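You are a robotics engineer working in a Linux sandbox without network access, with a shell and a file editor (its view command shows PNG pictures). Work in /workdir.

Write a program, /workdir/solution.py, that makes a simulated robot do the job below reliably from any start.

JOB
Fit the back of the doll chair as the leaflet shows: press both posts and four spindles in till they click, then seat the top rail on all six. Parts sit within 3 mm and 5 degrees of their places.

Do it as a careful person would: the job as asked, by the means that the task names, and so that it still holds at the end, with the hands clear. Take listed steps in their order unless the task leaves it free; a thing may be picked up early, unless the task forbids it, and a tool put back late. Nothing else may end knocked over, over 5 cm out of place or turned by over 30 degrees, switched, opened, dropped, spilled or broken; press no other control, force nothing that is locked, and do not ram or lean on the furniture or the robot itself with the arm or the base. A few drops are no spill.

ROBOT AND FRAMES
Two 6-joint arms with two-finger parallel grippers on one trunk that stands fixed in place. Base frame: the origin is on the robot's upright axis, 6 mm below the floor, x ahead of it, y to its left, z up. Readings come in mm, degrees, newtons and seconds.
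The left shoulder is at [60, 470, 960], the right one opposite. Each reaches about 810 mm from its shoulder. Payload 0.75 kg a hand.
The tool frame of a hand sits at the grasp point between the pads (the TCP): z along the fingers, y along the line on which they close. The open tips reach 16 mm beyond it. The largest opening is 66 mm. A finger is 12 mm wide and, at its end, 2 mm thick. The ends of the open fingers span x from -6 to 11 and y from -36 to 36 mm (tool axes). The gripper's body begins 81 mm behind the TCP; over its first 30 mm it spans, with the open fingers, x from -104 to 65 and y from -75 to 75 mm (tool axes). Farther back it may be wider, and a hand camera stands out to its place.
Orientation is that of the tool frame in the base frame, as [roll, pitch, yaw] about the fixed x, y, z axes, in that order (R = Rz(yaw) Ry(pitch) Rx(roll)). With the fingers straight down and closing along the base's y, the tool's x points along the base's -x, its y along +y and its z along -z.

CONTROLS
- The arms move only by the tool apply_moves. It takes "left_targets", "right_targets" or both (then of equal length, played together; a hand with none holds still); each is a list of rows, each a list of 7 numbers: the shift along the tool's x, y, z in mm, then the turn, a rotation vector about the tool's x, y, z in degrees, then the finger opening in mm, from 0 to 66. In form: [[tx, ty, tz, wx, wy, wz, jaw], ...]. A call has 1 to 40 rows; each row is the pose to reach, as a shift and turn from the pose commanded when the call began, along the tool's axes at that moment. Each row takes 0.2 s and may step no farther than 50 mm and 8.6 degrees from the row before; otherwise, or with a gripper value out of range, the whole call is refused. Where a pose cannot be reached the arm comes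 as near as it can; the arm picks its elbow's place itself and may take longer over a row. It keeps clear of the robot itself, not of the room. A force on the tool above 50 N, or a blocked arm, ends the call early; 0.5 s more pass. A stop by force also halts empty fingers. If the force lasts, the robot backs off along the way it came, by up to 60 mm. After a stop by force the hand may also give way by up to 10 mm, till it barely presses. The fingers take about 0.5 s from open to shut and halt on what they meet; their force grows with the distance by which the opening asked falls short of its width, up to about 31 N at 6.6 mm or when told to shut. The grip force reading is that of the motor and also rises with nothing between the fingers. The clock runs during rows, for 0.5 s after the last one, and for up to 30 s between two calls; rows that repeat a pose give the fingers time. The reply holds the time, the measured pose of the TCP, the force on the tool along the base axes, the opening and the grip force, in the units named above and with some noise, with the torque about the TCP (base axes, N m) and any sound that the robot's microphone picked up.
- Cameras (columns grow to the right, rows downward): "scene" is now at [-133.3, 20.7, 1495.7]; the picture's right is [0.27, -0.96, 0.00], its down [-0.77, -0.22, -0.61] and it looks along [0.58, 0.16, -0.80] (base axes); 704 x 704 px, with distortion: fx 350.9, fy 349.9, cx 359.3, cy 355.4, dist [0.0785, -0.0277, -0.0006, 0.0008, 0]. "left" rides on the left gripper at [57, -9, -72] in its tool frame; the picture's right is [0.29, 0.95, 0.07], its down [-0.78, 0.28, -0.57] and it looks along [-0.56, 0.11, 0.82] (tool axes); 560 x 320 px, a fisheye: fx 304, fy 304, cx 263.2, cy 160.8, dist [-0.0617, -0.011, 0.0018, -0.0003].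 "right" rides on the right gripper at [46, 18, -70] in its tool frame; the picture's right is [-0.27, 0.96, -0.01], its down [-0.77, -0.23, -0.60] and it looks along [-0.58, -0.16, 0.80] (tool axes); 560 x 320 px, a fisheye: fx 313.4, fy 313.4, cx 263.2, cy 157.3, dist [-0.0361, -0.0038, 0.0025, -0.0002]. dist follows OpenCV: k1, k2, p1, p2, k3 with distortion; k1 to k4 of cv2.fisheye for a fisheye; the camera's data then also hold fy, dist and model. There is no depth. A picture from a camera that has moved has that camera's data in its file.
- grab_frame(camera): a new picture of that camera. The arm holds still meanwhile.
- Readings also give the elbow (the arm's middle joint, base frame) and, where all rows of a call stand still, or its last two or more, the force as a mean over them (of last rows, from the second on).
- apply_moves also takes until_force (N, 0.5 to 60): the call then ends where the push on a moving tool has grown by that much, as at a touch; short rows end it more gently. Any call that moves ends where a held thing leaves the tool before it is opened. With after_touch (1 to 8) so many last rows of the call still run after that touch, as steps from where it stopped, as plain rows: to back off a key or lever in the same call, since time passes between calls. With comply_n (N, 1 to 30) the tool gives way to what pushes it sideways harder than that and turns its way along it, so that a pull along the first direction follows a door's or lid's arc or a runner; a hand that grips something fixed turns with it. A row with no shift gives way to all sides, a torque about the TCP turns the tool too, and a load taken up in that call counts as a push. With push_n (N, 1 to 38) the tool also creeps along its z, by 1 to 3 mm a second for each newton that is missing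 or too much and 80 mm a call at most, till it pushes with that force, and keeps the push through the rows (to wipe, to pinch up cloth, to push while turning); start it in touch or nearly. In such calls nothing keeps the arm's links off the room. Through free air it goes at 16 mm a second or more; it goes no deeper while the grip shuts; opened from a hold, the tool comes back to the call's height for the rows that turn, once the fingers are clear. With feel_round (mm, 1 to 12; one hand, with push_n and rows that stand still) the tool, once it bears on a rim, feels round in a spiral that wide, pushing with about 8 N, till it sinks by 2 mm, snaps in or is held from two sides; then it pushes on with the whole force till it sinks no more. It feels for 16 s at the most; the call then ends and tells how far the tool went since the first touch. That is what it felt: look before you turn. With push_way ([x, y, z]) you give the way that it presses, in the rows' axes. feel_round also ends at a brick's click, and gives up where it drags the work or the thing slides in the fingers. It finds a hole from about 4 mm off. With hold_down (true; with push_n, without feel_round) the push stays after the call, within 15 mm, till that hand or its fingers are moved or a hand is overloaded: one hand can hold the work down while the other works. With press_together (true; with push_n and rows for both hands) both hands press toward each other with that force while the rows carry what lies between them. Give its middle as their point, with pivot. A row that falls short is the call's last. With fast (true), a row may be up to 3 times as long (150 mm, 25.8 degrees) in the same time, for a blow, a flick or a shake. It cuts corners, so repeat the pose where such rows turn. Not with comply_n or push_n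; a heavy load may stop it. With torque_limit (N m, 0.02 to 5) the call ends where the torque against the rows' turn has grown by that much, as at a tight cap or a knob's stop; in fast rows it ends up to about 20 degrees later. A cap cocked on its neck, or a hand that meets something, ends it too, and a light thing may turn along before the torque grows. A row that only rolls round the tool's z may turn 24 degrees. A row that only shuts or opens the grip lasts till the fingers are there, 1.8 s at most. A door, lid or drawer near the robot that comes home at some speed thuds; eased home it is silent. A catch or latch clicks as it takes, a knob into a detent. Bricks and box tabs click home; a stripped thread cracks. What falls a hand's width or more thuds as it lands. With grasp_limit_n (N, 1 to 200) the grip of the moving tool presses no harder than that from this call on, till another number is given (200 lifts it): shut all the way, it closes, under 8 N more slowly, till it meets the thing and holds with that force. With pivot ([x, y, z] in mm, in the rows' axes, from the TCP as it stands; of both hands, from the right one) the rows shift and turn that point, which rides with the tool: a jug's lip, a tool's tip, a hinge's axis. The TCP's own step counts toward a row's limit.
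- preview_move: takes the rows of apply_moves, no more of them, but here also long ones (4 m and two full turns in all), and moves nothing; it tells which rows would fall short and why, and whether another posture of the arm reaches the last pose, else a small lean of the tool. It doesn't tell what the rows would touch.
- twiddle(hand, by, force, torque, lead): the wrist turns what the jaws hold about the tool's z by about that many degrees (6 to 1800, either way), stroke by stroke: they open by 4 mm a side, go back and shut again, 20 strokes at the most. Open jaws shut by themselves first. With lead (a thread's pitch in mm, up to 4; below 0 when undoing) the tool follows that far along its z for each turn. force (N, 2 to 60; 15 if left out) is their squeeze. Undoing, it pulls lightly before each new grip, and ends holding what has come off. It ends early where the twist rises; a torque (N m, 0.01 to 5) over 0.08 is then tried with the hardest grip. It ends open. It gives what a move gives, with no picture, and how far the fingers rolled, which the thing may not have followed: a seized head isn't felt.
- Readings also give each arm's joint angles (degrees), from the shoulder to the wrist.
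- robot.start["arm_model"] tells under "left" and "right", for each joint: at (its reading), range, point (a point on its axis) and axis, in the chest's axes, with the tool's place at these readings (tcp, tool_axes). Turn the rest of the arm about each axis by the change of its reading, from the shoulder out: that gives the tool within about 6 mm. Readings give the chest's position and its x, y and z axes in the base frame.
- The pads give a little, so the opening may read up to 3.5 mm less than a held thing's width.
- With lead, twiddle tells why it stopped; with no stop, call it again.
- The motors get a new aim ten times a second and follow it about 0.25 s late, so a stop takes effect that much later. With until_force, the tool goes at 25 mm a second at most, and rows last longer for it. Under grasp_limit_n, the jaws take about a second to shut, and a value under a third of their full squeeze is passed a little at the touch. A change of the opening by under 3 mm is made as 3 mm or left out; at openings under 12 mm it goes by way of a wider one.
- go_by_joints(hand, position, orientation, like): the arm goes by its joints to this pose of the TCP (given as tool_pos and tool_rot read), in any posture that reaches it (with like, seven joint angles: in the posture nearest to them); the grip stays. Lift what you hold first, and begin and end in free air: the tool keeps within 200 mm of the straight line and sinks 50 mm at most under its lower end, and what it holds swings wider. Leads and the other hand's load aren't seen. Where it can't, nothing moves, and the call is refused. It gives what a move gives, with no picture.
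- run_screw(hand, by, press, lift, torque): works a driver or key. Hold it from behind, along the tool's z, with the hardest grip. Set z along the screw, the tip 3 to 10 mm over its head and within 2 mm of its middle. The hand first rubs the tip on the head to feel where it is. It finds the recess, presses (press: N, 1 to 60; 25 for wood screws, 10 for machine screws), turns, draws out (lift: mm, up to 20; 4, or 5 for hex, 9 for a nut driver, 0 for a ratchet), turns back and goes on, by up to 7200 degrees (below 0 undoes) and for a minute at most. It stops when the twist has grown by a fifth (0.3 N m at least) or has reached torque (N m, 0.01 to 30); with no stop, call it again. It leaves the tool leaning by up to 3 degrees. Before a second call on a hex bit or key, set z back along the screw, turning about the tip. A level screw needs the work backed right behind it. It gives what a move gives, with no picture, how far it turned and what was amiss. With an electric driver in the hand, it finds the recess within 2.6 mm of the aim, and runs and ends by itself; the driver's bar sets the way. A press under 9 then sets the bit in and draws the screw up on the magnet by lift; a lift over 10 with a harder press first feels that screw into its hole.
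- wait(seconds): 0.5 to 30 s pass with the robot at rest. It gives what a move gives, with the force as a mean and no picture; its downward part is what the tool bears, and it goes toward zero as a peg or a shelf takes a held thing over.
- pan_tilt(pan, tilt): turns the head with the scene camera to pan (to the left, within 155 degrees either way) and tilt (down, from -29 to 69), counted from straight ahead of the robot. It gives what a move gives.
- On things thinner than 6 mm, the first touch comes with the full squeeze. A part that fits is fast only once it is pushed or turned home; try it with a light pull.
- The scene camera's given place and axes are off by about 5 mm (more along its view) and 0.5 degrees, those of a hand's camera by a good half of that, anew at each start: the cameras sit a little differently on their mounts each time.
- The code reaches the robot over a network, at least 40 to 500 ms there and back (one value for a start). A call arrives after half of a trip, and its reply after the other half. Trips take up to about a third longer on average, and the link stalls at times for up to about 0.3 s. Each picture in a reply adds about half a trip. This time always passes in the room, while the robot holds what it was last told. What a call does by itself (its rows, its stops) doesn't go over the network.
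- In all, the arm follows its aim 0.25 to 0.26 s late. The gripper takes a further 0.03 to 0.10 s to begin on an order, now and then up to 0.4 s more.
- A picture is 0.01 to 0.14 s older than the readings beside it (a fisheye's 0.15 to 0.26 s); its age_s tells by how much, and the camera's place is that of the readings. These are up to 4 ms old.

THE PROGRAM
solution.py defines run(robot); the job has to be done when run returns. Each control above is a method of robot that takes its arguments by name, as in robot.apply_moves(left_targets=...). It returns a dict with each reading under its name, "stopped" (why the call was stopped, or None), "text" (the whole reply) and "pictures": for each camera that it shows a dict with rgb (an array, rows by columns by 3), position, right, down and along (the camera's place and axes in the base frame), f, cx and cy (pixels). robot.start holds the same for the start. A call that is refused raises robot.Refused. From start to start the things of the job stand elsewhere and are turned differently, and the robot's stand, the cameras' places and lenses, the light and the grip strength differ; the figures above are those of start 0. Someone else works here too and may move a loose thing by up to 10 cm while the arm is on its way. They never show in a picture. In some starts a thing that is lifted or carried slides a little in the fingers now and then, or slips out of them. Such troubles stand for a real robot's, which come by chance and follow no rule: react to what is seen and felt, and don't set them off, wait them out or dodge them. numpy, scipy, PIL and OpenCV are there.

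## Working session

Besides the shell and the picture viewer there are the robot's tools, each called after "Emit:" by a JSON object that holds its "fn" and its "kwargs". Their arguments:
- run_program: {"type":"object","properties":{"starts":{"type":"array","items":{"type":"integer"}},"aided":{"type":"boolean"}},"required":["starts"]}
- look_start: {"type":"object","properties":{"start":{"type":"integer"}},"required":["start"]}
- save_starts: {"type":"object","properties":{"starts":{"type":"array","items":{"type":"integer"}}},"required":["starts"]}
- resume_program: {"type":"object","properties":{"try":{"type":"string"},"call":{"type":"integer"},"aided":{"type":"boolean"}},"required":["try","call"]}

Start 0 reads:
t: 0.0
left_tool_pos: [285.0, 211.1, 1114.2]
left_tool_rot: [179.7, -0.4, 180.0]
left_contact_force: [0.6, 0.4, -1.0]
left_moment: [-0.05, 0.01, 0.0]
left_finger_gap: 66.0
left_grip_force: 0.0
left_joint angles: [49.0, -1.9, 0.0, 81.9, 0.1, 100.6, 48.9]
left_elbow: [92.1, 433.1, 1262.0]
right_tool_pos: [380.3, -643.7, 1049.3]
right_tool_rot: [179.0, -1.8, 180.0]
right_contact_force: [-0.4, 0.2, -0.5]
right_moment: [-0.04, -0.03, 0.0]
right_finger_gap: 66.0
right_grip_force: 0.0
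right_joint angles: [-28.6, 2.3, 0.0, 89.2, 0.0, 90.5, -28.5]
right_elbow: [123.0, -504.0, 1256.9]
chest position: [0.0, 0.2, 960.0]
chest axes: [[1.0, 0.0005, 0.0], [-0.0005, 1.0, 0.0], [0.0, 0.0, 1.0]]
head pan, tilt: [15.7, 52.7]
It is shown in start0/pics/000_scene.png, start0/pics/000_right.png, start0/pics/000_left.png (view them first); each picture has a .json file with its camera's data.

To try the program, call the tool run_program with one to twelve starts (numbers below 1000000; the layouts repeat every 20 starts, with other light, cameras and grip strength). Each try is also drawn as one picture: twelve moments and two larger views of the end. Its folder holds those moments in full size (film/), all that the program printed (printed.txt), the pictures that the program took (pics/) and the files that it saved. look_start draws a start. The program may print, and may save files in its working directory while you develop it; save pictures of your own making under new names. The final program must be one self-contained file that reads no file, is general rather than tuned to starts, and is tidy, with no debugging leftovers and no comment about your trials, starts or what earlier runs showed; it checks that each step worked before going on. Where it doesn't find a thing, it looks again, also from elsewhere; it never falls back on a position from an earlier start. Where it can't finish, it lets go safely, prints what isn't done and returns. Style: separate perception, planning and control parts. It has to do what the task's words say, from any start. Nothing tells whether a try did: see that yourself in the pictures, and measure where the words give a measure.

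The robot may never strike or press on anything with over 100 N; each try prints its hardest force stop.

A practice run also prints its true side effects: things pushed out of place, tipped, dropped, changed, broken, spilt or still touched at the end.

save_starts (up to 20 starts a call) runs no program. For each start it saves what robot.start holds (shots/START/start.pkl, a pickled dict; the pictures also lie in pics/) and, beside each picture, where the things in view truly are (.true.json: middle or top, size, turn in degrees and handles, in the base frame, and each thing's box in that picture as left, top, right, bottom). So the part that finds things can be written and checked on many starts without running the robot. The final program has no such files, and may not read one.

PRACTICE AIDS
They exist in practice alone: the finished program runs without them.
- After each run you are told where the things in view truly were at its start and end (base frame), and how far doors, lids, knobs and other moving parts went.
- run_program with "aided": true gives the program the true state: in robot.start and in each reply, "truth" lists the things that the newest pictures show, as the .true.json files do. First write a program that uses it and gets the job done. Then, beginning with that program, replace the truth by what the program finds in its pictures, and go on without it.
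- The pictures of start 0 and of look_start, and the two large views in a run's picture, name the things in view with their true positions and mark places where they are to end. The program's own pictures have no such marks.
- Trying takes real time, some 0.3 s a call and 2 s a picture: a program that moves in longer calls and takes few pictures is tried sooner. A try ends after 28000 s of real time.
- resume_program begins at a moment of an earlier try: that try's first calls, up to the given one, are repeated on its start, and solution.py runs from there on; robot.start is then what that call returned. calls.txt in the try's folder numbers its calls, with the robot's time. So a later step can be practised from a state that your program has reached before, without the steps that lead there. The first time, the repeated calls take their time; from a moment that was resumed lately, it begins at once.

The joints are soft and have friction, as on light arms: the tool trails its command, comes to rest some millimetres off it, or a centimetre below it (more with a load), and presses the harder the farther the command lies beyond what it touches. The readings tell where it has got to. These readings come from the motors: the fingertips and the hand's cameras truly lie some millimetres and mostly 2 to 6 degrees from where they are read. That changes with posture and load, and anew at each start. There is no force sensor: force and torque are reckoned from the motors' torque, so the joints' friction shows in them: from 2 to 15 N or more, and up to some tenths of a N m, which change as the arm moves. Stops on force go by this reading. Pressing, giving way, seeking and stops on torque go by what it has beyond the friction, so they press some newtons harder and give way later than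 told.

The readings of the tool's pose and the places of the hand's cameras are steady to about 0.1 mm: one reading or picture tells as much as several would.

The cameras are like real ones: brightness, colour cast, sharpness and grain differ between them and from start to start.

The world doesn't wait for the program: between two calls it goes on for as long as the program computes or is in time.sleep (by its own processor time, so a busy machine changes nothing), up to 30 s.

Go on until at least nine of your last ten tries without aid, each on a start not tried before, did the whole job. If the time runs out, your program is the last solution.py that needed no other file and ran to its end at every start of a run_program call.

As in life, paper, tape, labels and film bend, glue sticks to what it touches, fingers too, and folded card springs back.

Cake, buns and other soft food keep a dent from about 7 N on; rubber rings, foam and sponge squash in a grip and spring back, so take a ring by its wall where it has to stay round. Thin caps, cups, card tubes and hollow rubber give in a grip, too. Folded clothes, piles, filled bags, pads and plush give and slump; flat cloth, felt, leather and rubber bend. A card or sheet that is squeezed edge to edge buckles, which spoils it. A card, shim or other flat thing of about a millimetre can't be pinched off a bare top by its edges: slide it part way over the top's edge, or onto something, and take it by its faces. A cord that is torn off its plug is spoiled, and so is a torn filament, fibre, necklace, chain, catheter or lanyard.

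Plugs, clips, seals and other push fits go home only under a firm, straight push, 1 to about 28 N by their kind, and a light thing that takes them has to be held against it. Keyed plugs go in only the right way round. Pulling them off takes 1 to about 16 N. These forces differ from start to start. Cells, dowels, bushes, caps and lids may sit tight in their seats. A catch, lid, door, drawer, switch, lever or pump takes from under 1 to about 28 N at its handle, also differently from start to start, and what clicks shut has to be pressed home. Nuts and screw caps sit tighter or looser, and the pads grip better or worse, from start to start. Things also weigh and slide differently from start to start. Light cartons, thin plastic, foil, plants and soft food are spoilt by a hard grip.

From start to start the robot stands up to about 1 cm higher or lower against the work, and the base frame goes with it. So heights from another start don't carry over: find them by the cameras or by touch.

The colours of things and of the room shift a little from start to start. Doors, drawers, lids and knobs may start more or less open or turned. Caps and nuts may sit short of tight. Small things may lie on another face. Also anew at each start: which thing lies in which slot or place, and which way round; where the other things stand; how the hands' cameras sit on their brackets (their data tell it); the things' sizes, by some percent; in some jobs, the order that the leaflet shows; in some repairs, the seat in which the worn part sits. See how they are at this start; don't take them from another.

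```bash
cd /workdir && ls -laR . | head -50 && cat start0/pics/*.json; nproc; free -g; python3 -c "import cv2, scipy, numpy; print(cv2.__version__, scipy.__version__, numpy.__version__)"; pip list 2>/dev/null
```

```text
.:
total 16
drwxr-xr-x  4 agent agent 4096 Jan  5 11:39 .
drwxr-xr-x 22 root  root  4096 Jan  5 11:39 ..
drwxr-xr-x  2 agent agent 4096 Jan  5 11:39 pics
drwxr-xr-x  3 agent agent 4096 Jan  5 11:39 start0

./pics:
total 8
drwxr-xr-x 2 agent agent 4096 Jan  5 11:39 .
drwxr-xr-x 4 agent agent 4096 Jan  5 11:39 ..

./start0:
total 12
drwxr-xr-x 3 agent agent 4096 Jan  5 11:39 .
drwxr-xr-x 4 agent agent 4096 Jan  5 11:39 ..
drwxr-xr-x 2 agent agent 4096 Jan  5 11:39 pics

./start0/pics:
total 1156
drwxr-xr-x 2 agent agent   4096 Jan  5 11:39 .
drwxr-xr-x 3 agent agent   4096 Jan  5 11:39 ..
-rw-r--r-- 1 agent agent    273 Jan  1  1970 000_left.json
-rw-r--r-- 1 agent agent 223908 Jan  1  1970 000_left.png
-rw-r--r-- 1 agent agent    276 Jan  1  1970 000_right.json
-rw-r--r-- 1 agent agent 228687 Jan  1  1970 000_right.png
-rw-r--r-- 1 agent agent    273 Jan  1  1970 000_scene.json
-rw-r--r-- 1 agent agent 705736 Jan  1  1970 000_scene.png
{"position": [228.7, 201.5, 1186.9], "right": [-0.292, 0.9544, -0.0606], "down": [0.7806, 0.2745, 0.5614], "along": [0.5525, 0.1166, -0.8253], "f": 304.0, "cx": 263.2, "cy": 160.8, "fy": 304.0, "dist": [-0.0617, -0.011, 0.0018, -0.0003], "model": "fisheye", "age_s": 0.177}{"position": [336.8, -626.8, 1120.5], "right": [0.2734, 0.9617, 0.0202], "down": [0.7851, -0.2352, 0.5729], "along": [0.5558, -0.1408, -0.8194], "f": 313.4, "cx": 263.2, "cy": 157.3, "fy": 313.4, "dist": [-0.0361, -0.0038, 0.0025, -0.0002], "model": "fisheye", "age_s": 0.229}{"position": [-133.3, 20.7, 1495.7], "right": [0.2709, -0.9626, 0.0], "down": [-0.7662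, -0.2156, -0.6053], "along": [0.5827, 0.164, -0.796], "f": 350.9, "cx": 359.3, "cy": 355.4, "fy": 349.9, "dist": [0.0785, -0.0277, -0.0006, 0.0008, 0], "model": "radial", "age_s": 0.113}2
               total        used        free      shared  buff/cache   available
Mem:               3           0           3           0           0           3
Swap:              0           0           0
4.12.0 1.16.1 2.3.5
```

View /workdir/start0/pics/000_scene.png

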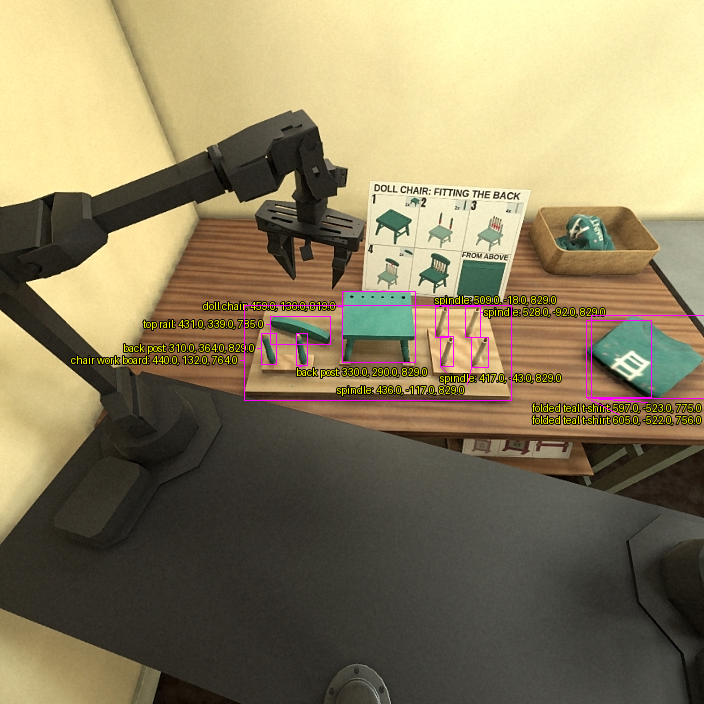

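View /workdir/start0/pics/000_right.png

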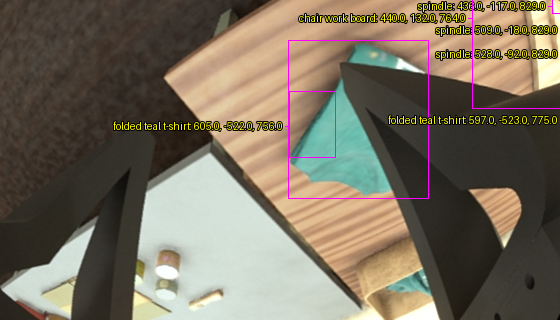

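View /workdir/start0/pics/000_left.png

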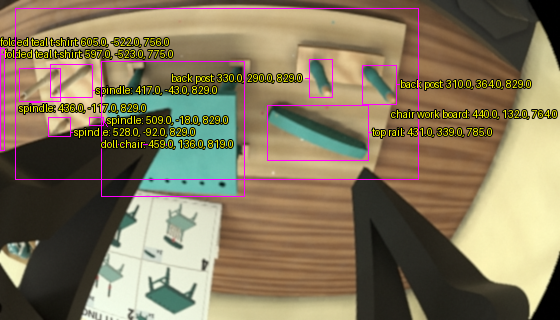

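Emit:
{"fn": "save_starts", "kwargs": {"starts": [0,1,2,3,4,5,6,7,8,9,10,11,12,13,14,15,16,17,18,19]}}

```text
shots/0: start.pkl, pics/000_scene.true.json, pics/000_right.true.json, pics/000_left.true.json
shots/1: start.pkl, pics/000_scene.true.json, pics/000_right.true.json, pics/000_left.true.json
shots/2: start.pkl, pics/000_scene.true.json, pics/000_right.true.json, pics/000_left.true.json
shots/3: start.pkl, pics/000_scene.true.json, pics/000_right.true.json, pics/000_left.true.json
shots/4: start.pkl, pics/000_scene.true.json, pics/000_right.true.json, pics/000_left.true.json
shots/5: start.pkl, pics/000_scene.true.json, pics/000_right.true.json, pics/000_left.true.json
shots/6: start.pkl, pics/000_scene.true.json, pics/000_right.true.json, pics/000_left.true.json
shots/7: start.pkl, pics/000_scene.true.json, pics/000_right.true.json, pics/000_left.true.json
shots/8: start.pkl, pics/000_scene.true.json, pics/000_right.true.json, pics/000_left.true.json
shots/9: start.pkl, pics/000_scene.true.json, pics/000_right.true.json, pics/000_left.true.json
shots/10: start.pkl, pics/000_scene.true.json, pics/000_right.true.json, pics/000_left.true.json
shots/11: start.pkl, pics/000_scene.true.json, pics/000_right.true.json, pics/000_left.true.json
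shots/12: start.pkl, pics/000_scene.true.json, pics/000_right.true.json, pics/000_left.true.json
shots/13: start.pkl, pics/000_scene.true.json, pics/000_right.true.json, pics/000_left.true.json
shots/14: start.pkl, pics/000_scene.true.json, pics/000_right.true.json, pics/000_left.true.json
shots/15: start.pkl, pics/000_scene.true.json, pics/000_right.true.json, pics/000_left.true.json
shots/16: start.pkl, pics/000_scene.true.json, pics/000_right.true.json, pics/000_left.true.json
shots/17: start.pkl, pics/000_scene.true.json, pics/000_right.true.json, pics/000_left.true.json
shots/18: start.pkl, pics/000_scene.true.json, pics/000_right.true.json, pics/000_left.true.json
shots/19: start.pkl, pics/000_scene.true.json, pics/000_right.true.json, pics/000_left.true.json
```

```bash
cd /workdir && ls shots/0 shots/0/pics && cat shots/0/pics/000_scene.true.json && python3 -c "
import pickle
d=pickle.load(open('shots/0/start.pkl','rb'))
for k,v in d.items():
    if k=='pictures':
        for c,p in v.items():
            print(c,{a:(b if a!='rgb' else b.shape) for a,b in p.items()})
    else: print(k,':',v)
"
```

```text
shots/0:
pics
start.pkl

shots/0/pics:
000_left.json
000_left.png
000_left.true.json
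000_right.json
000_right.png
000_right.true.json
000_scene.json
000_scene.png
000_scene.true.json
{"time_s": 0.0, "things": [{"name": "top rail", "centre": [431.0, 339.0, 785.0], "size": [168.0, 19.0, 38.0], "yaw": 84.0, "tilt": 0, "foot_top_z": [766.0, 804.0], "box": [270, 316, 330, 344]}, {"name": "back post", "centre": [310.0, 364.0, 829.0], "size": [20.0, 20.0, 118.0], "yaw": 92.0, "tilt": 0, "foot_top_z": [771.0, 888.0], "box": [261, 333, 276, 364]}, {"name": "back post", "centre": [330.0, 290.0, 829.0], "size": [20.0, 20.0, 118.0], "yaw": -105.0, "tilt": 0, "foot_top_z": [771.0, 888.0], "box": [296, 333, 307, 365]}, {"name": "spindle", "centre": [417.0, -43.0, 829.0], "size": [17.0, 17.0, 118.0], "yaw": 3.0, "tilt": 0, "foot_top_z": [771.0, 888.0], "box": [440, 336, 453, 366]}, {"name": "spindle", "centre": [436.0, -117.0, 829.0], "size": [17.0, 17.0, 118.0], "yaw": 164.0, "tilt": 0, "foot_top_z": [771.0, 888.0], "box": [471, 337, 488, 367]}, {"name": "spindle", "centre": [509.0, -18.0, 829.0], "size": [17.0, 17.0, 118.0], "yaw": 107.0, "tilt": 0, "foot_top_z": [771.0, 888.0], "box": [435, 306, 448, 337]}, {"name": "spindle", "centre": [528.0, -92.0, 829.0], "size": [17.0, 17.0, 118.0], "yaw": 23.0, "tilt": 0, "foot_top_z": [771.0, 888.0], "box": [465, 306, 480, 337]}, {"name": "doll chair", "centre": [459.0, 136.0, 819.0], "size": [171.0, 151.0, 108.0], "yaw": -75.0, "tilt": 0, "foot_top_z": [765.0, 873.0], "box": [342, 291, 415, 362]}, {"name": "folded teal t-shirt", "centre": [597.0, -523.0, 775.0], "corners": [[464.0, -508.0, 775.0], [607.0, -651.0, 781.0], [723.0, -506.0, 783.0], [551.0, -400.0, 775.0]], "top_z": 786.0, "box": [591, 315, 704, 398]}, {"name": "folded teal t-shirt", "centre": [605.0, -522.0, 756.0], "corners": [[475.0, -501.0, 757.0], [609.0, -648.0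, 762.0], [731.0, -511.0, 763.0], [566.0, -398.0, 758.0]], "top_z": 766.0, "box": [586, 320, 651, 397]}, {"name": "chair work board", "centre": [440.0, 132.0, 764.0], "size": [631.0, 287.0, 37.0], "yaw": -75.0, "tilt": 0, "foot_top_z": [746.0, 783.0], "box": [244, 305, 511, 400]}]}stopped : None
text : t: 0.0
left_tool_pos: [285.0, 211.1, 1114.2]
left_tool_rot: [179.7, -0.4, 180.0]
left_contact_force: [0.6, 0.4, -1.0]
left_moment: [-0.05, 0.01, 0.0]
left_finger_gap: 66.0
left_grip_force: 0.0
left_joint angles: [49.0, -1.9, 0.0, 81.9, 0.1, 100.6, 48.9]
left_elbow: [92.1, 433.1, 1262.0]
right_tool_pos: [380.3, -643.7, 1049.3]
right_tool_rot: [179.0, -1.8, 180.0]
right_contact_force: [-0.4, 0.2, -0.5]
right_moment: [-0.04, -0.03, 0.0]
right_finger_gap: 66.0
right_grip_force: 0.0
right_joint angles: [-28.6, 2.3, 0.0, 89.2, 0.0, 90.5, -28.5]
right_elbow: [123.0, -504.0, 1256.9]
chest position: [0.0, 0.2, 960.0]
chest axes: [[1.0, 0.0005, 0.0], [-0.0005, 1.0, 0.0], [0.0, 0.0, 1.0]]
head pan, tilt: [15.7, 52.7]
t : 0.0
left_tool_pos : [285.0, 211.1, 1114.2]
left_tool_rot : [179.7, -0.4, 180.0]
left_contact_force : [0.6, 0.4, -1.0]
left_moment : [-0.05, 0.01, 0.0]
left_finger_gap : 66.0
left_grip_force : 0.0
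left_joint angles : [49.0, -1.9, 0.0, 81.9, 0.1, 100.6, 48.9]
left_elbow : [92.1, 433.1, 1262.0]
right_tool_pos : [380.3, -643.7, 1049.3]
right_tool_rot : [179.0, -1.8, 180.0]
right_contact_force : [-0.4, 0.2, -0.5]
right_moment : [-0.04, -0.03, 0.0]
right_finger_gap : 66.0
right_grip_force : 0.0
right_joint angles : [-28.6, 2.3, 0.0, 89.2, 0.0, 90.5, -28.5]
right_elbow : [123.0, -504.0, 1256.9]
chest position : [0.0, 0.2, 960.0]
chest axes : [[1.0, 0.0005, 0.0], [-0.0005, 1.0, 0.0], [0.0, 0.0, 1.0]]
head pan, tilt : [15.7, 52.7]
scene {'position': array([-133.3,   20.7, 1495.7]), 'right': array([ 0.2709, -0.9626,  0.    ]), 'down': array([-0.7662, -0.2156, -0.6053]), 'along': array([ 0.5827,  0.164 , -0.796 ]), 'f': 350.9, 'cx': 359.3, 'cy': 355.4, 'fy': 349.9, 'dist': array([ 0.0785, -0.0277, -0.0006,  0.0008,  0.    ]), 'model': 'radial', 'age_s': 0.113, 'rgb': (704, 704, 3)}
right {'position': array([ 336.8, -626.8, 1120.5]), 'right': array([0.2734, 0.9617, 0.0202]), 'down': array([ 0.7851, -0.2352,  0.5729]), 'along': array([ 0.5558, -0.1408, -0.8194]), 'f': 313.4, 'cx': 263.2, 'cy': 157.3, 'fy': 313.4, 'dist': array([-0.0361, -0.0038,  0.0025, -0.0002]), 'model': 'fisheye', 'age_s': 0.229, 'rgb': (320, 560, 3)}
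left {'position': array([ 228.7,  201.5, 1186.9]), 'right': array([-0.292 ,  0.9544, -0.0606]), 'down': array([0.7806, 0.2745, 0.5614]), 'along': array([ 0.5525,  0.1166, -0.8253]), 'f': 304.0, 'cx': 263.2, 'cy': 160.8, 'fy': 304.0, 'dist': array([-0.0617, -0.011 ,  0.0018, -0.0003]), 'model': 'fisheye', 'age_s': 0.177, 'rgb': (320, 560, 3)}
arm_model : {'left': {'at': [48.98, -1.91, 0.01, 81.88, 0.1, 100.57, 48.94], 'range': [[-175.0, 175.0], [-104.0, 70.0], [0.0, 0.0], [2.0, 178.0], [-175.0, 175.0], [-105.0, 126.0], [-175.0, 175.0]], 'point': [[60.0, 470.0, -48.0], [60.0, 470.0, 0.0], [60.0, 470.0, 0.0], [92.5, 432.6, 301.8], [221.8, 284.1, 336.6], [286.4, 209.8, 354.1], [285.6, 210.4, 249.3]], 'axis': [[0.0, 0.0, -1.0], [0.7545, 0.6563, 0.0], [0.0, 0.0, 0.0], [0.7545, 0.6563, 0.0], [-0.6463, 0.743, -0.1741], [0.7547, 0.6561, -0.0017], [0.0075, -0.006, 1.0]], 'slides': [False, False, False, False, False, False, False], 'tcp': [285.0, 211.0, 154.3], 'tool_axes': [[-1.0, 0.0003, 0.0067], [0.0003, 1.0, 0.006], [-0.0067, 0.006, -1.0]]}, 'right': {'at': [-28.55, 2.34, 0.0, 89.25, 0.02, 90.54, -28.53], 'range': [[-175.0, 175.0], [-104.0, 70.0], [0.0, 0.0], [2.0, 178.0], [-175.0, 175.0], [-105.0, 126.0], [-175.0, 175.0]], 'point': [[60.0, -470.0, -48.1], [60.0, -470.0, 0.0], [60.0, -470.0, 0.0], [123.0, -504.3, 297.3], [298.6, -599.8, 291.8], [386.4, -647.6, 289.0], [383.0, -645.7, 184.4]], 'axis': [[0.0, 0.0, 1.0], [0.478, 0.8784, 0.0], [0.0, 0.0, 0.0], [0.478, 0.8784, 0.0], [0.878, -0.4778, -0.0277], [0.478, 0.8784, 0.0004], [-0.0324, 0.0181, -0.9993]], 'slides': [False, False, False, False, False, False, False], 'tcp': [380.0, -644.0, 89.4], 'tool_axes': [[-0.9995, 0.001, 0.0317], [0.0016, 0.9998, 0.0181], [-0.0316, 0.0181, -0.9993]]}}
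```

```bash
cd /workdir && python3 -c "
import pickle,json
for s in range(20):
    d=pickle.load(open(f'shots/{s}/start.pkl','rb'))
    t=json.load(open(f'shots/{s}/pics/000_scene.true.json'))
    print('---',s,d['head pan, tilt'],d['left_tool_pos'],d['right_tool_pos'],d['pictures']['scene']['position'],d['pictures']['scene']['f'], d['chest position'])
    for th in t['things']:
        if th['name'] in('top rail','back post','spindle','doll chair','chair work board'): print('  ',th['name'],th['centre'],th['size'],th['yaw'],th['tilt'],th['foot_top_z'])
    print('   others',[(th['name'],th.get('centre')) for th in t['things'] if th['name'] not in('top rail','back post','spindle','doll chair','chair work board')])
"
```

```text
--- 0 [15.7, 52.7] [285.0, 211.1, 1114.2] [380.3, -643.7, 1049.3] [-133.3   20.7 1495.7] 350.9 [0.0, 0.2, 960.0]
   top rail [431.0, 339.0, 785.0] [168.0, 19.0, 38.0] 84.0 0 [766.0, 804.0]
   back post [310.0, 364.0, 829.0] [20.0, 20.0, 118.0] 92.0 0 [771.0, 888.0]
   back post [330.0, 290.0, 829.0] [20.0, 20.0, 118.0] -105.0 0 [771.0, 888.0]
   spindle [417.0, -43.0, 829.0] [17.0, 17.0, 118.0] 3.0 0 [771.0, 888.0]
   spindle [436.0, -117.0, 829.0] [17.0, 17.0, 118.0] 164.0 0 [771.0, 888.0]
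   spindle [509.0, -18.0, 829.0] [17.0, 17.0, 118.0] 107.0 0 [771.0, 888.0]
   spindle [528.0, -92.0, 829.0] [17.0, 17.0, 118.0] 23.0 0 [771.0, 888.0]
   doll chair [459.0, 136.0, 819.0] [171.0, 151.0, 108.0] -75.0 0 [765.0, 873.0]
   chair work board [440.0, 132.0, 764.0] [631.0, 287.0, 37.0] -75.0 0 [746.0, 783.0]
   others [('folded teal t-shirt', [597.0, -523.0, 775.0]), ('folded teal t-shirt', [605.0, -522.0, 756.0])]
--- 1 [3.6, 54.5] [278.3, 81.0, 1099.1] [266.7, -114.4, 1112.1] [-132.4    4.7 1493.4] 305.0 [0.0, -0.0, 960.3]
   top rail [506.0, 186.0, 775.0] [170.0, 19.0, 39.0] -78.0 0 [756.0, 794.0]
   back post [399.0, 273.0, 820.0] [20.0, 20.0, 119.0] -152.0 0 [760.0, 879.0]
   back post [385.0, 197.0, 820.0] [20.0, 20.0, 119.0] -21.0 0 [760.0, 879.0]
   spindle [322.0, -145.0, 820.0] [17.0, 17.0, 119.0] 35.0 0 [760.0, 879.0]
   spindle [308.0, -221.0, 820.0] [17.0, 17.0, 119.0] -28.0 0 [760.0, 879.0]
   spindle [417.0, -163.0, 820.0] [17.0, 17.0, 119.0] -92.0 0 [760.0, 879.0]
   spindle [403.0, -239.0, 820.0] [17.0, 17.0, 119.0] -133.0 0 [760.0, 879.0]
   doll chair [437.0, 0.0, 810.0] [173.0, 152.0, 109.0] -100.0 0 [755.0, 864.0]
   chair work board [418.0, 4.0, 754.0] [638.0, 290.0, 38.0] -100.0 0 [735.0, 773.0]
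   others []
--- 2 [13.2, 43.9] [286.1, 209.7, 1134.9] [288.2, -35.2, 1056.7] [-124.5   19.4 1508.2] 281.3 [-0.1, -0.1, 960.0]
   top rail [419.0, 337.0, 781.0] [175.0, 20.0, 40.0] -74.0 0 [761.0, 801.0]
   back post [292.0, 363.0, 827.0] [20.0, 20.0, 122.0] 136.0 0 [766.0, 888.0]
   back post [300.0, 284.0, 827.0] [20.0, 20.0, 122.0] -44.0 0 [766.0, 888.0]
   spindle [339.0, -71.0, 827.0] [17.0, 17.0, 122.0] 161.0 0 [766.0, 888.0]
   spindle [347.0, -150.0, 827.0] [17.0, 17.0, 122.0] -19.0 0 [766.0, 888.0]
   spindle [437.0, -61.0, 827.0] [17.0, 17.0, 122.0] -69.0 0 [766.0, 888.0]
   spindle [446.0, -140.0, 827.0] [17.0, 17.0, 122.0] -119.0 0 [766.0, 888.0]
   doll chair [409.0, 106.0, 817.0] [177.0, 157.0, 112.0] -84.0 0 [761.0, 873.0]
   chair work board [390.0, 104.0, 759.0] [655.0, 298.0, 39.0] -84.0 0 [740.0, 779.0]
   others []
--- 3 [-5.1, 48.5] [332.1, 123.9, 1053.1] [358.7, -214.7, 1054.1] [-126.6   -7.1 1501.5] 352.8 [-0.0, 0.1, 960.1]
   top rail [523.0, 164.0, 776.0] [174.0, 20.0, 40.0] -66.0 0 [756.0, 796.0]
   back post [391.0, 249.0, 822.0] [20.0, 20.0, 122.0] -1.0 0 [761.0, 883.0]
   back post [388.0, 170.0, 822.0] [20.0, 20.0, 122.0] 45.0 0 [761.0, 883.0]
   spindle [375.0, -186.0, 822.0] [17.0, 17.0, 122.0] 179.0 0 [761.0, 883.0]
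   spindle [373.0, -265.0, 822.0] [17.0, 17.0, 122.0] 76.0 0 [761.0, 883.0]
   spindle [474.0, -189.0, 822.0] [17.0, 17.0, 122.0] 115.0 0 [761.0, 883.0]
   spindle [471.0, -268.0, 822.0] [17.0, 17.0, 122.0] 163.0 0 [761.0, 883.0]
   doll chair [470.0, -21.0, 812.0] [176.0, 156.0, 111.0] -92.0 0 [756.0, 868.0]
   chair work board [450.0, -20.0, 755.0] [653.0, 297.0, 39.0] -92.0 0 [736.0, 774.0]
   others []
--- 4 [6.4, 54.3] [363.1, 208.0, 1050.6] [281.7, -70.7, 1049.1] [-132.6    8.4 1493.6] 325.4 [-0.1, -0.0, 960.0]
   top rail [473.0, 282.0, 773.0] [175.0, 20.0, 40.0] -100.0 0 [753.0, 793.0]
   back post [362.0, 331.0, 819.0] [20.0, 20.0, 122.0] -57.0 0 [758.0, 880.0]
   back post [357.0, 252.0, 819.0] [20.0, 20.0, 122.0] 16.0 0 [758.0, 880.0]
   spindle [331.0, -104.0, 819.0] [17.0, 17.0, 122.0] -24.0 0 [758.0, 880.0]
   spindle [325.0, -183.0, 819.0] [17.0, 17.0, 122.0] -179.0 0 [758.0, 880.0]
   spindle [430.0, -111.0, 819.0] [17.0, 17.0, 122.0] 138.0 0 [758.0, 880.0]
   spindle [424.0, -191.0, 819.0] [17.0, 17.0, 122.0] 70.0 0 [758.0, 880.0]
   doll chair [432.0, 58.0, 809.0] [177.0, 156.0, 112.0] -94.0 0 [753.0, 865.0]
   chair work board [412.0, 59.0, 752.0] [655.0, 298.0, 39.0] -94.0 0 [732.0, 771.0]
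   others []
--- 5 [6.2, 43.3] [280.1, 76.1, 1053.4] [307.1, -176.7, 1083.1] [-122.3    9.1 1509. ] 298.2 [0.2, 0.2, 960.0]
   top rail [484.0, 136.0, 781.0] [164.0, 19.0, 37.0] 24.0 0 [762.0, 800.0]
   back post [400.0, 216.0, 824.0] [19.0, 19.0, 115.0] 14.0 0 [767.0, 882.0]
   back post [385.0, 143.0, 824.0] [19.0, 19.0, 115.0] -126.0 0 [767.0, 882.0]
   spindle [317.0, -186.0, 824.0] [16.0, 16.0, 115.0] 158.0 0 [767.0, 882.0]
   spindle [302.0, -259.0, 824.0] [16.0, 16.0, 115.0] -170.0 0 [767.0, 882.0]
   spindle [408.0, -205.0, 824.0] [16.0, 16.0, 115.0] -55.0 0 [767.0, 882.0]
   spindle [393.0, -278.0, 824.0] [16.0, 16.0, 115.0] 5.0 0 [767.0, 882.0]
   doll chair [431.0, -48.0, 814.0] [166.0, 147.0, 105.0] -102.0 0 [762.0, 867.0]
   chair work board [413.0, -44.0, 761.0] [615.0, 280.0, 36.0] -102.0 0 [743.0, 779.0]
   others [('chair leaflet', [611.0, -368.0, 871.0])]
--- 6 [16.6, 59.0] [352.2, 225.7, 1064.0] [363.1, -672.5, 1051.3] [-140.3   19.9 1487.7] 283.0 [-0.0, -0.0, 959.8]
   top rail [518.0, 294.0, 788.0] [172.0, 20.0, 39.0] -87.0 0 [768.0, 807.0]
   back post [407.0, 360.0, 833.0] [20.0, 20.0, 120.0] -179.0 0 [773.0, 894.0]
   back post [411.0, 282.0, 833.0] [20.0, 20.0, 120.0] -85.0 0 [773.0, 894.0]
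   spindle [428.0, -70.0, 833.0] [17.0, 17.0, 120.0] 45.0 0 [773.0, 894.0]
   spindle [432.0, -148.0, 833.0] [17.0, 17.0, 120.0] -157.0 0 [773.0, 894.0]
   spindle [526.0, -65.0, 833.0] [17.0, 17.0, 120.0] 168.0 0 [773.0, 894.0]
   spindle [530.0, -144.0, 833.0] [17.0, 17.0, 120.0] -118.0 0 [773.0, 894.0]
   doll chair [508.0, 100.0, 823.0] [175.0, 154.0, 110.0] -87.0 0 [768.0, 878.0]
   chair work board [489.0, 99.0, 767.0] [646.0, 294.0, 38.0] -87.0 0 [748.0, 786.0]
   others [('folded teal t-shirt', [512.0, -599.0, 777.0]), ('folded teal t-shirt', [519.0, -594.0, 757.0])]
--- 7 [12.5, 59.0] [416.1, 289.8, 1055.8] [353.4, -685.9, 1041.6] [-139.    15.2 1487.7] 302.2 [-0.1, -0.0, 959.9]
   top rail [447.0, 258.0, 782.0] [164.0, 19.0, 37.0] 3.0 0 [763.0, 800.0]
   back post [319.0, 309.0, 825.0] [19.0, 19.0, 115.0] 100.0 0 [768.0, 882.0]
   back post [330.0, 235.0, 825.0] [19.0, 19.0, 115.0] 149.0 0 [768.0, 882.0]
   spindle [382.0, -97.0, 825.0] [16.0, 16.0, 115.0] 70.0 0 [768.0, 882.0]
   spindle [393.0, -171.0, 825.0] [16.0, 16.0, 115.0] 60.0 0 [768.0, 882.0]
   spindle [474.0, -83.0, 825.0] [16.0, 16.0, 115.0] 68.0 0 [768.0, 882.0]
   spindle [486.0, -157.0, 825.0] [16.0, 16.0, 115.0] -48.0 0 [768.0, 882.0]
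   doll chair [441.0, 72.0, 815.0] [167.0, 147.0, 105.0] -81.0 0 [763.0, 868.0]
   chair work board [422.0, 70.0, 762.0] [617.0, 280.0, 36.0] -81.0 0 [743.0, 780.0]
   others [('folded teal t-shirt', [478.0, -637.0, 773.0]), ('folded teal t-shirt', [486.0, -633.0, 753.0])]
--- 8 [17.2, 53.9] [314.0, 276.8, 1162.7] [284.9, -53.4, 1054.9] [-134.9   22.3 1494.2] 341.4 [0.1, 0.1, 960.0]
   top rail [453.0, 370.0, 783.0] [164.0, 19.0, 37.0] -8.0 0 [764.0, 802.0]
   back post [334.0, 392.0, 826.0] [19.0, 19.0, 115.0] -149.0 0 [769.0, 884.0]
   back post [345.0, 318.0, 826.0] [19.0, 19.0, 115.0] 75.0 0 [769.0, 884.0]
   spindle [395.0, -14.0, 826.0] [16.0, 16.0, 115.0] -53.0 0 [769.0, 884.0]
   spindle [406.0, -87.0, 826.0] [16.0, 16.0, 115.0] -151.0 0 [769.0, 884.0]
   spindle [487.0, 0.0, 826.0] [16.0, 16.0, 115.0] 136.0 0 [769.0, 884.0]
   spindle [498.0, -73.0, 826.0] [16.0, 16.0, 115.0] -180.0 0 [769.0, 884.0]
   doll chair [454.0, 156.0, 817.0] [166.0, 147.0, 105.0] -81.0 0 [764.0, 869.0]
   chair work board [435.0, 153.0, 763.0] [615.0, 280.0, 36.0] -81.0 0 [745.0, 781.0]
   others []
--- 9 [14.4, 54.5] [339.1, 245.6, 1061.8] [362.2, -673.1, 1050.5] [-134.7   18.7 1493.4] 351.3 [-0.1, 0.1, 959.9]
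   top rail [450.0, 289.0, 786.0] [170.0, 19.0, 39.0] 87.0 0 [766.0, 805.0]
   back post [322.0, 334.0, 831.0] [20.0, 20.0, 119.0] -154.0 0 [771.0, 890.0]
   back post [337.0, 258.0, 831.0] [20.0, 20.0, 119.0] 124.0 0 [771.0, 890.0]
   spindle [402.0, -83.0, 831.0] [17.0, 17.0, 119.0] 143.0 0 [771.0, 890.0]
   spindle [417.0, -159.0, 831.0] [17.0, 17.0, 119.0] 67.0 0 [771.0, 890.0]
   spindle [497.0, -65.0, 831.0] [17.0, 17.0, 119.0] 156.0 0 [771.0, 890.0]
   spindle [511.0, -141.0, 831.0] [17.0, 17.0, 119.0] 113.0 0 [771.0, 890.0]
   doll chair [456.0, 94.0, 820.0] [172.0, 152.0, 109.0] -79.0 0 [766.0, 875.0]
   chair work board [438.0, 91.0, 765.0] [637.0, 290.0, 38.0] -79.0 0 [746.0, 784.0]
   others [('folded teal t-shirt', [585.0, -576.0, 776.0]), ('folded teal t-shirt', [592.0, -572.0, 756.0])]
--- 10 [6.1, 62.0] [309.6, 172.6, 1051.3] [283.3, -62.5, 1050.6] [-141.4    7.  1484.2] 313.9 [0.0, 0.0, 960.0]
   top rail [432.0, 290.0, 776.0] [169.0, 19.0, 38.0] 180.0 0 [757.0, 795.0]
   back post [300.0, 324.0, 820.0] [20.0, 20.0, 118.0] -133.0 0 [761.0, 879.0]
   back post [306.0, 248.0, 820.0] [20.0, 20.0, 118.0] 2.0 0 [761.0, 879.0]
   spindle [334.0, -96.0, 820.0] [17.0, 17.0, 118.0] -159.0 0 [761.0, 879.0]
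   spindle [340.0, -172.0, 820.0] [17.0, 17.0, 118.0] -164.0 0 [761.0, 879.0]
   spindle [429.0, -88.0, 820.0] [17.0, 17.0, 118.0] -159.0 0 [761.0, 879.0]
   spindle [436.0, -164.0, 820.0] [17.0, 17.0, 118.0] 149.0 0 [761.0, 879.0]
   doll chair [407.0, 73.0, 810.0] [171.0, 151.0, 108.0] -85.0 0 [756.0, 864.0]
   chair work board [387.0, 72.0, 755.0] [632.0, 287.0, 37.0] -85.0 0 [737.0, 774.0]
   others [('chair leaflet', [663.0, -48.0, 866.0])]
--- 11 [5.7, 44.3] [308.4, 174.4, 1061.9] [283.9, -62.1, 1098.8] [-123.1    8.4 1507.5] 328.3 [-0.0, 0.2, 960.3]
   top rail [458.0, 314.0, 786.0] [170.0, 19.0, 39.0] 94.0 0 [766.0, 805.0]
   back post [328.0, 349.0, 830.0] [20.0, 20.0, 119.0] 19.0 0 [771.0, 890.0]
   back post [331.0, 272.0, 830.0] [20.0, 20.0, 119.0] -50.0 0 [771.0, 890.0]
   spindle [347.0, -75.0, 830.0] [17.0, 17.0, 119.0] -71.0 0 [771.0, 890.0]
   spindle [351.0, -152.0, 830.0] [17.0, 17.0, 119.0] 24.0 0 [771.0, 890.0]
   spindle [444.0, -71.0, 830.0] [17.0, 17.0, 119.0] -93.0 0 [771.0, 890.0]
   spindle [447.0, -148.0, 830.0] [17.0, 17.0, 119.0] -51.0 0 [771.0, 890.0]
   doll chair [426.0, 93.0, 820.0] [172.0, 152.0, 109.0] -87.0 0 [766.0, 875.0]
   chair work board [407.0, 92.0, 765.0] [637.0, 290.0, 38.0] -87.0 0 [746.0, 784.0]
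   others []
--- 12 [-0.2, 37.5] [362.2, 209.2, 1044.9] [337.0, -109.5, 1043.1] [-1.1750e+02 -3.0000e-01  1.5179e+03] 328.1 [-0.1, -0.0, 960.0]
   top rail [623.0, 239.0, 770.0] [166.0, 19.0, 38.0] 88.0 0 [751.0, 789.0]
   back post [506.0, 331.0, 814.0] [19.0, 19.0, 116.0] -153.0 0 [756.0, 872.0]
   back post [491.0, 257.0, 814.0] [19.0, 19.0, 116.0] -157.0 0 [756.0, 872.0]
   spindle [425.0, -76.0, 814.0] [17.0, 17.0, 116.0] 49.0 0 [756.0, 872.0]
   spindle [410.0, -150.0, 814.0] [17.0, 17.0, 116.0] 83.0 0 [756.0, 872.0]
   spindle [517.0, -95.0, 814.0] [17.0, 17.0, 116.0] -159.0 0 [756.0, 872.0]
   spindle [503.0, -169.0, 814.0] [17.0, 17.0, 116.0] 113.0 0 [756.0, 872.0]
   doll chair [539.0, 64.0, 804.0] [168.0, 149.0, 106.0] -101.0 0 [751.0, 857.0]
   chair work board [521.0, 68.0, 750.0] [623.0, 283.0, 37.0] -101.0 0 [732.0, 768.0]
   others []
--- 13 [0.8, 54.1] [315.4, 162.0, 1082.3] [334.1, -712.3, 1086.1] [-1.3180e+02  1.0000e+00  1.4939e+03] 294.8 [-0.0, -0.0, 960.1]
   top rail [509.0, 245.0, 778.0] [164.0, 19.0, 37.0] -144.0 0 [760.0, 797.0]
   back post [391.0, 272.0, 822.0] [19.0, 19.0, 115.0] 150.0 0 [764.0, 879.0]
   back post [397.0, 197.0, 822.0] [19.0, 19.0, 115.0] -99.0 0 [764.0, 879.0]
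   spindle [427.0, -138.0, 822.0] [16.0, 16.0, 115.0] 104.0 0 [764.0, 879.0]
   spindle [433.0, -212.0, 822.0] [16.0, 16.0, 115.0] 143.0 0 [764.0, 879.0]
   spindle [520.0, -130.0, 822.0] [16.0, 16.0, 115.0] 29.0 0 [764.0, 879.0]
   spindle [526.0, -204.0, 822.0] [16.0, 16.0, 115.0] 111.0 0 [764.0, 879.0]
   doll chair [497.0, 28.0, 812.0] [167.0, 147.0, 105.0] -85.0 0 [759.0, 865.0]
   chair work board [478.0, 26.0, 758.0] [617.0, 280.0, 36.0] -85.0 0 [740.0, 777.0]
   others [('folded teal t-shirt', [617.0, -684.0, 770.0]), ('folded teal t-shirt', [613.0, -676.0, 750.0])]
--- 14 [-6.2, 45.9] [360.1, 213.0, 1052.8] [326.2, -139.0, 1052.0] [-124.5   -9.  1505.2] 269.2 [0.1, -0.1, 960.1]
   top rail [476.0, 258.0, 777.0] [169.0, 19.0, 38.0] -145.0 0 [758.0, 797.0]
   back post [355.0, 298.0, 822.0] [20.0, 20.0, 118.0] 64.0 0 [763.0, 881.0]
   back post [354.0, 221.0, 822.0] [20.0, 20.0, 118.0] 131.0 0 [763.0, 881.0]
   spindle [353.0, -125.0, 822.0] [17.0, 17.0, 118.0] -76.0 0 [763.0, 881.0]
   spindle [353.0, -202.0, 822.0] [17.0, 17.0, 118.0] 114.0 0 [763.0, 881.0]
   spindle [449.0, -125.0, 822.0] [17.0, 17.0, 118.0] -13.0 0 [763.0, 881.0]
   spindle [449.0, -202.0, 822.0] [17.0, 17.0, 118.0] -87.0 0 [763.0, 881.0]
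   doll chair [440.0, 38.0, 812.0] [171.0, 151.0, 108.0] -90.0 0 [758.0, 866.0]
   chair work board [421.0, 38.0, 757.0] [634.0, 288.0, 37.0] -90.0 0 [738.0, 775.0]
   others [('chair leaflet', [705.0, -178.0, 861.0])]
--- 15 [3.7, 60.5] [260.3, 128.6, 1081.1] [315.8, -160.9, 1089.6] [-139.3    4.4 1485.9] 261.9 [-0.0, 0.1, 960.1]
   top rail [505.0, 213.0, 781.0] [164.0, 19.0, 37.0] -63.0 0 [763.0, 800.0]
   back post [379.0, 259.0, 825.0] [19.0, 19.0, 115.0] 54.0 0 [767.0, 882.0]
   back post [377.0, 184.0, 825.0] [19.0, 19.0, 115.0] -23.0 0 [767.0, 882.0]
   spindle [370.0, -152.0, 825.0] [16.0, 16.0, 115.0] 174.0 0 [767.0, 882.0]
   spindle [368.0, -227.0, 825.0] [16.0, 16.0, 115.0] -152.0 0 [767.0, 882.0]
   spindle [463.0, -154.0, 825.0] [16.0, 16.0, 115.0] -10.0 0 [767.0, 882.0]
   spindle [462.0, -229.0, 825.0] [16.0, 16.0, 115.0] -141.0 0 [767.0, 882.0]
   doll chair [457.0, 5.0, 815.0] [167.0, 147.0, 105.0] -91.0 0 [762.0, 868.0]
   chair work board [439.0, 6.0, 761.0] [617.0, 280.0, 36.0] -91.0 0 [743.0, 779.0]
   others []
--- 16 [8.4, 62.9] [296.0, 195.6, 1094.2] [283.5, -63.5, 1046.1] [-142.8    9.5 1483.1] 278.0 [0.0, -0.0, 959.9]
   top rail [394.0, 298.0, 772.0] [168.0, 19.0, 38.0] -65.0 0 [753.0, 791.0]
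   back post [252.0, 354.0, 816.0] [20.0, 20.0, 118.0] -140.0 0 [758.0, 875.0]
   back post [261.0, 278.0, 816.0] [20.0, 20.0, 118.0] -122.0 0 [758.0, 875.0]
   spindle [300.0, -64.0, 816.0] [17.0, 17.0, 118.0] 51.0 0 [758.0, 875.0]
   spindle [308.0, -140.0, 816.0] [17.0, 17.0, 118.0] 51.0 0 [758.0, 875.0]
   spindle [395.0, -54.0, 816.0] [17.0, 17.0, 118.0] -88.0 0 [758.0, 875.0]
   spindle [403.0, -130.0, 816.0] [17.0, 17.0, 118.0] -79.0 0 [758.0, 875.0]
   doll chair [367.0, 107.0, 806.0] [171.0, 151.0, 108.0] -84.0 0 [753.0, 860.0]
   chair work board [348.0, 105.0, 751.0] [631.0, 287.0, 37.0] -84.0 0 [733.0, 770.0]
   others [('chair leaflet', [652.0, -104.0, 859.0])]
--- 17 [15.1, 46.1] [378.8, 244.2, 1047.9] [279.2, -79.3, 1047.5] [-127.    21.6 1504.9] 238.2 [-0.2, -0.2, 959.9]
   top rail [488.0, 290.0, 771.0] [174.0, 20.0, 39.0] 135.0 0 [751.0, 791.0]
   back post [349.0, 324.0, 817.0] [20.0, 20.0, 121.0] 15.0 0 [756.0, 878.0]
   back post [355.0, 245.0, 817.0] [20.0, 20.0, 121.0] 119.0 0 [756.0, 878.0]
   spindle [379.0, -110.0, 817.0] [17.0, 17.0, 121.0] 78.0 0 [756.0, 878.0]
   spindle [385.0, -188.0, 817.0] [17.0, 17.0, 121.0] -149.0 0 [756.0, 878.0]
   spindle [478.0, -103.0, 817.0] [17.0, 17.0, 121.0] 92.0 0 [756.0, 878.0]
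   spindle [483.0, -181.0, 817.0] [17.0, 17.0, 121.0] 148.0 0 [756.0, 878.0]
   doll chair [456.0, 64.0, 807.0] [176.0, 156.0, 111.0] -86.0 0 [751.0, 862.0]
   chair work board [436.0, 63.0, 750.0] [652.0, 296.0, 39.0] -86.0 0 [730.0, 769.0]
   others []
--- 18 [-0.7, 46.0] [274.6, 95.9, 1074.5] [330.0, -128.5, 1043.3] [-1.2410e+02 -1.0000e+00  1.5051e+03] 298.4 [0.1, -0.1, 960.1]
   top rail [451.0, 201.0, 769.0] [168.0, 19.0, 38.0] -63.0 0 [750.0, 789.0]
   back post [353.0, 267.0, 814.0] [19.0, 19.0, 117.0] 77.0 0 [755.0, 872.0]
   back post [341.0, 191.0, 814.0] [19.0, 19.0, 117.0] -90.0 0 [755.0, 872.0]
   spindle [283.0, -147.0, 814.0] [17.0, 17.0, 117.0] -179.0 0 [755.0, 872.0]
   spindle [271.0, -222.0, 814.0] [17.0, 17.0, 117.0] -85.0 0 [755.0, 872.0]
   spindle [377.0, -163.0, 814.0] [17.0, 17.0, 117.0] -88.0 0 [755.0, 872.0]
   spindle [365.0, -238.0, 814.0] [17.0, 17.0, 117.0] 97.0 0 [755.0, 872.0]
   doll chair [395.0, -2.0, 804.0] [170.0, 150.0, 107.0] -100.0 0 [750.0, 858.0]
   chair work board [376.0, 2.0, 749.0] [629.0, 286.0, 37.0] -100.0 0 [730.0, 768.0]
   others [('chair leaflet', [612.0, -312.0, 862.0])]
--- 19 [-0.1, 41.1] [315.7, 160.9, 1046.1] [341.7, -93.8, 1045.1] [-1.2010e+02 -1.0000e-01  1.5123e+03] 279.1 [-0.1, 0.0, 960.0]
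   top rail [460.0, 256.0, 770.0] [170.0, 19.0, 39.0] 53.0 0 [751.0, 790.0]
   back post [349.0, 318.0, 815.0] [20.0, 20.0, 119.0] -114.0 0 [756.0, 875.0]
   back post [357.0, 241.0, 815.0] [20.0, 20.0, 119.0] 116.0 0 [756.0, 875.0]
   spindle [393.0, -104.0, 815.0] [17.0, 17.0, 119.0] -39.0 0 [756.0, 875.0]
   spindle [401.0, -181.0, 815.0] [17.0, 17.0, 119.0] -40.0 0 [756.0, 875.0]
   spindle [489.0, -94.0, 815.0] [17.0, 17.0, 119.0] -103.0 0 [756.0, 875.0]
   spindle [497.0, -171.0, 815.0] [17.0, 17.0, 119.0] -19.0 0 [756.0, 875.0]
   doll chair [463.0, 68.0, 805.0] [172.0, 152.0, 109.0] -84.0 0 [751.0, 859.0]
   chair work board [443.0, 66.0, 750.0] [637.0, 289.0, 38.0] -84.0 0 [731.0, 768.0]
   others []
```

```bash
cd /workdir && mkdir -p v && python3 -c "
import pickle,cv2,numpy as np
d=pickle.load(open('shots/0/start.pkl','rb'))
im=d['pictures']['scene']['rgb'][170:410,235:545,::-1]
cv2.imwrite('v/a.png',cv2.resize(im,None,fx=4,fy=4,interpolation=cv2.INTER_CUBIC))
"
```

```text
(no output)
```

View /workdir/v/a.png

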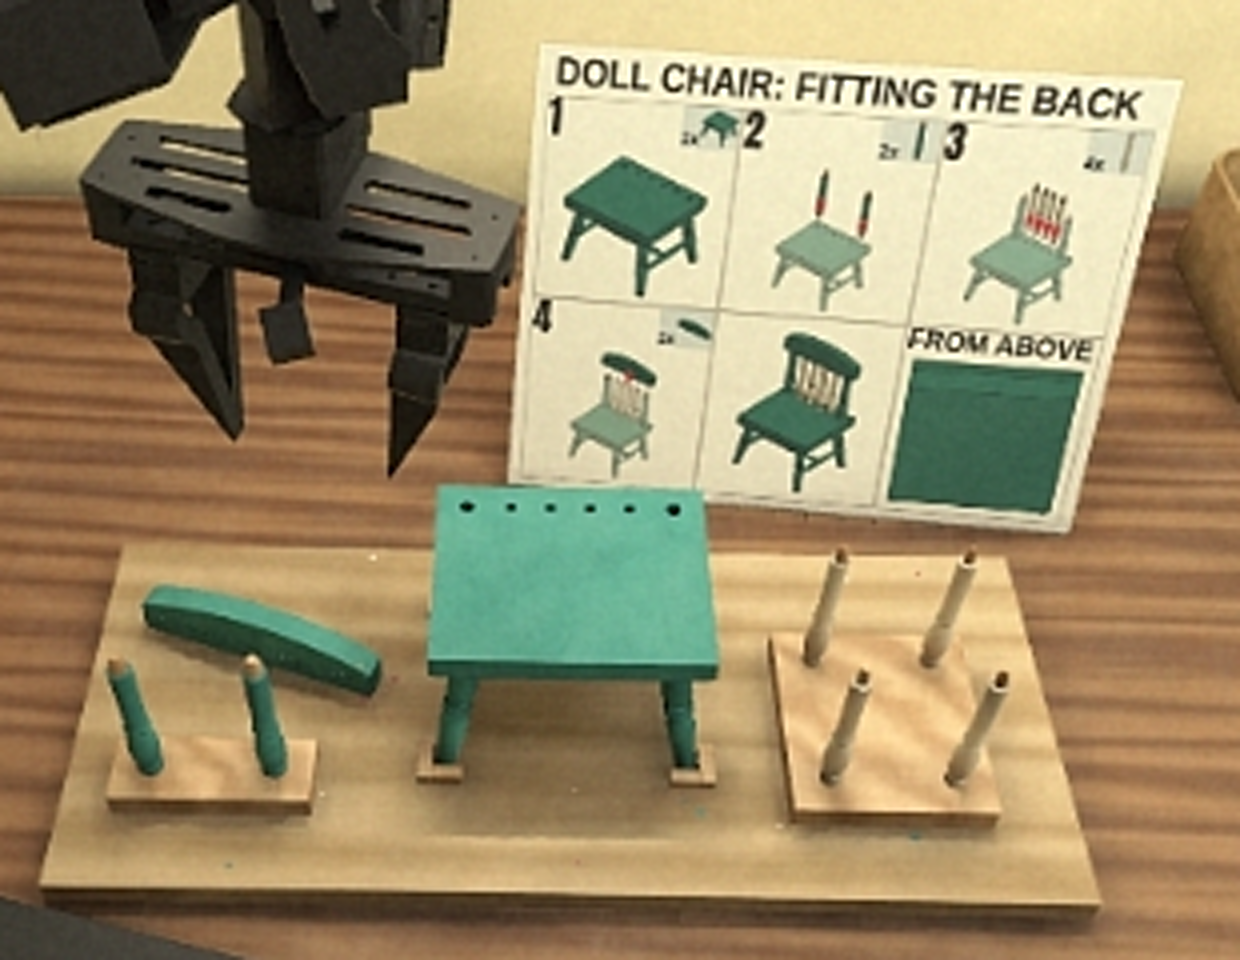

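```bash
cd /workdir && python3 -c "
import pickle,cv2,numpy as np,json
for g in range(2):
    tiles=[]
    for s in range(g*10,g*10+10):
        d=pickle.load(open(f'shots/{s}/start.pkl','rb'))
        t=json.load(open(f'shots/{s}/pics/000_scene.true.json'))
        b=[th for th in t['things'] if th['name']=='chair work board'][0]['box']
        cx=(b[0]+b[2])//2; w=int((b[2]-b[0])*0.62)
        y1=b[3]+15; y0=max(0,y1-int(w*1.5))
        im=d['pictures']['scene']['rgb'][y0:y1,max(0,cx-w):cx+w,::-1]
        im=cv2.resize(im,(500,375),interpolation=cv2.INTER_CUBIC)
        cv2.putText(im,str(s),(5,25),0,1,(0,0,255),2)
        tiles.append(im)
    tiles+= [np.zeros_like(im)]*2
    cv2.imwrite(f'v/g{g}.png',np.vstack([np.hstack(tiles[i*4:i*4+4]) for i in range(3)]))
"
```

```text
(no output)
```

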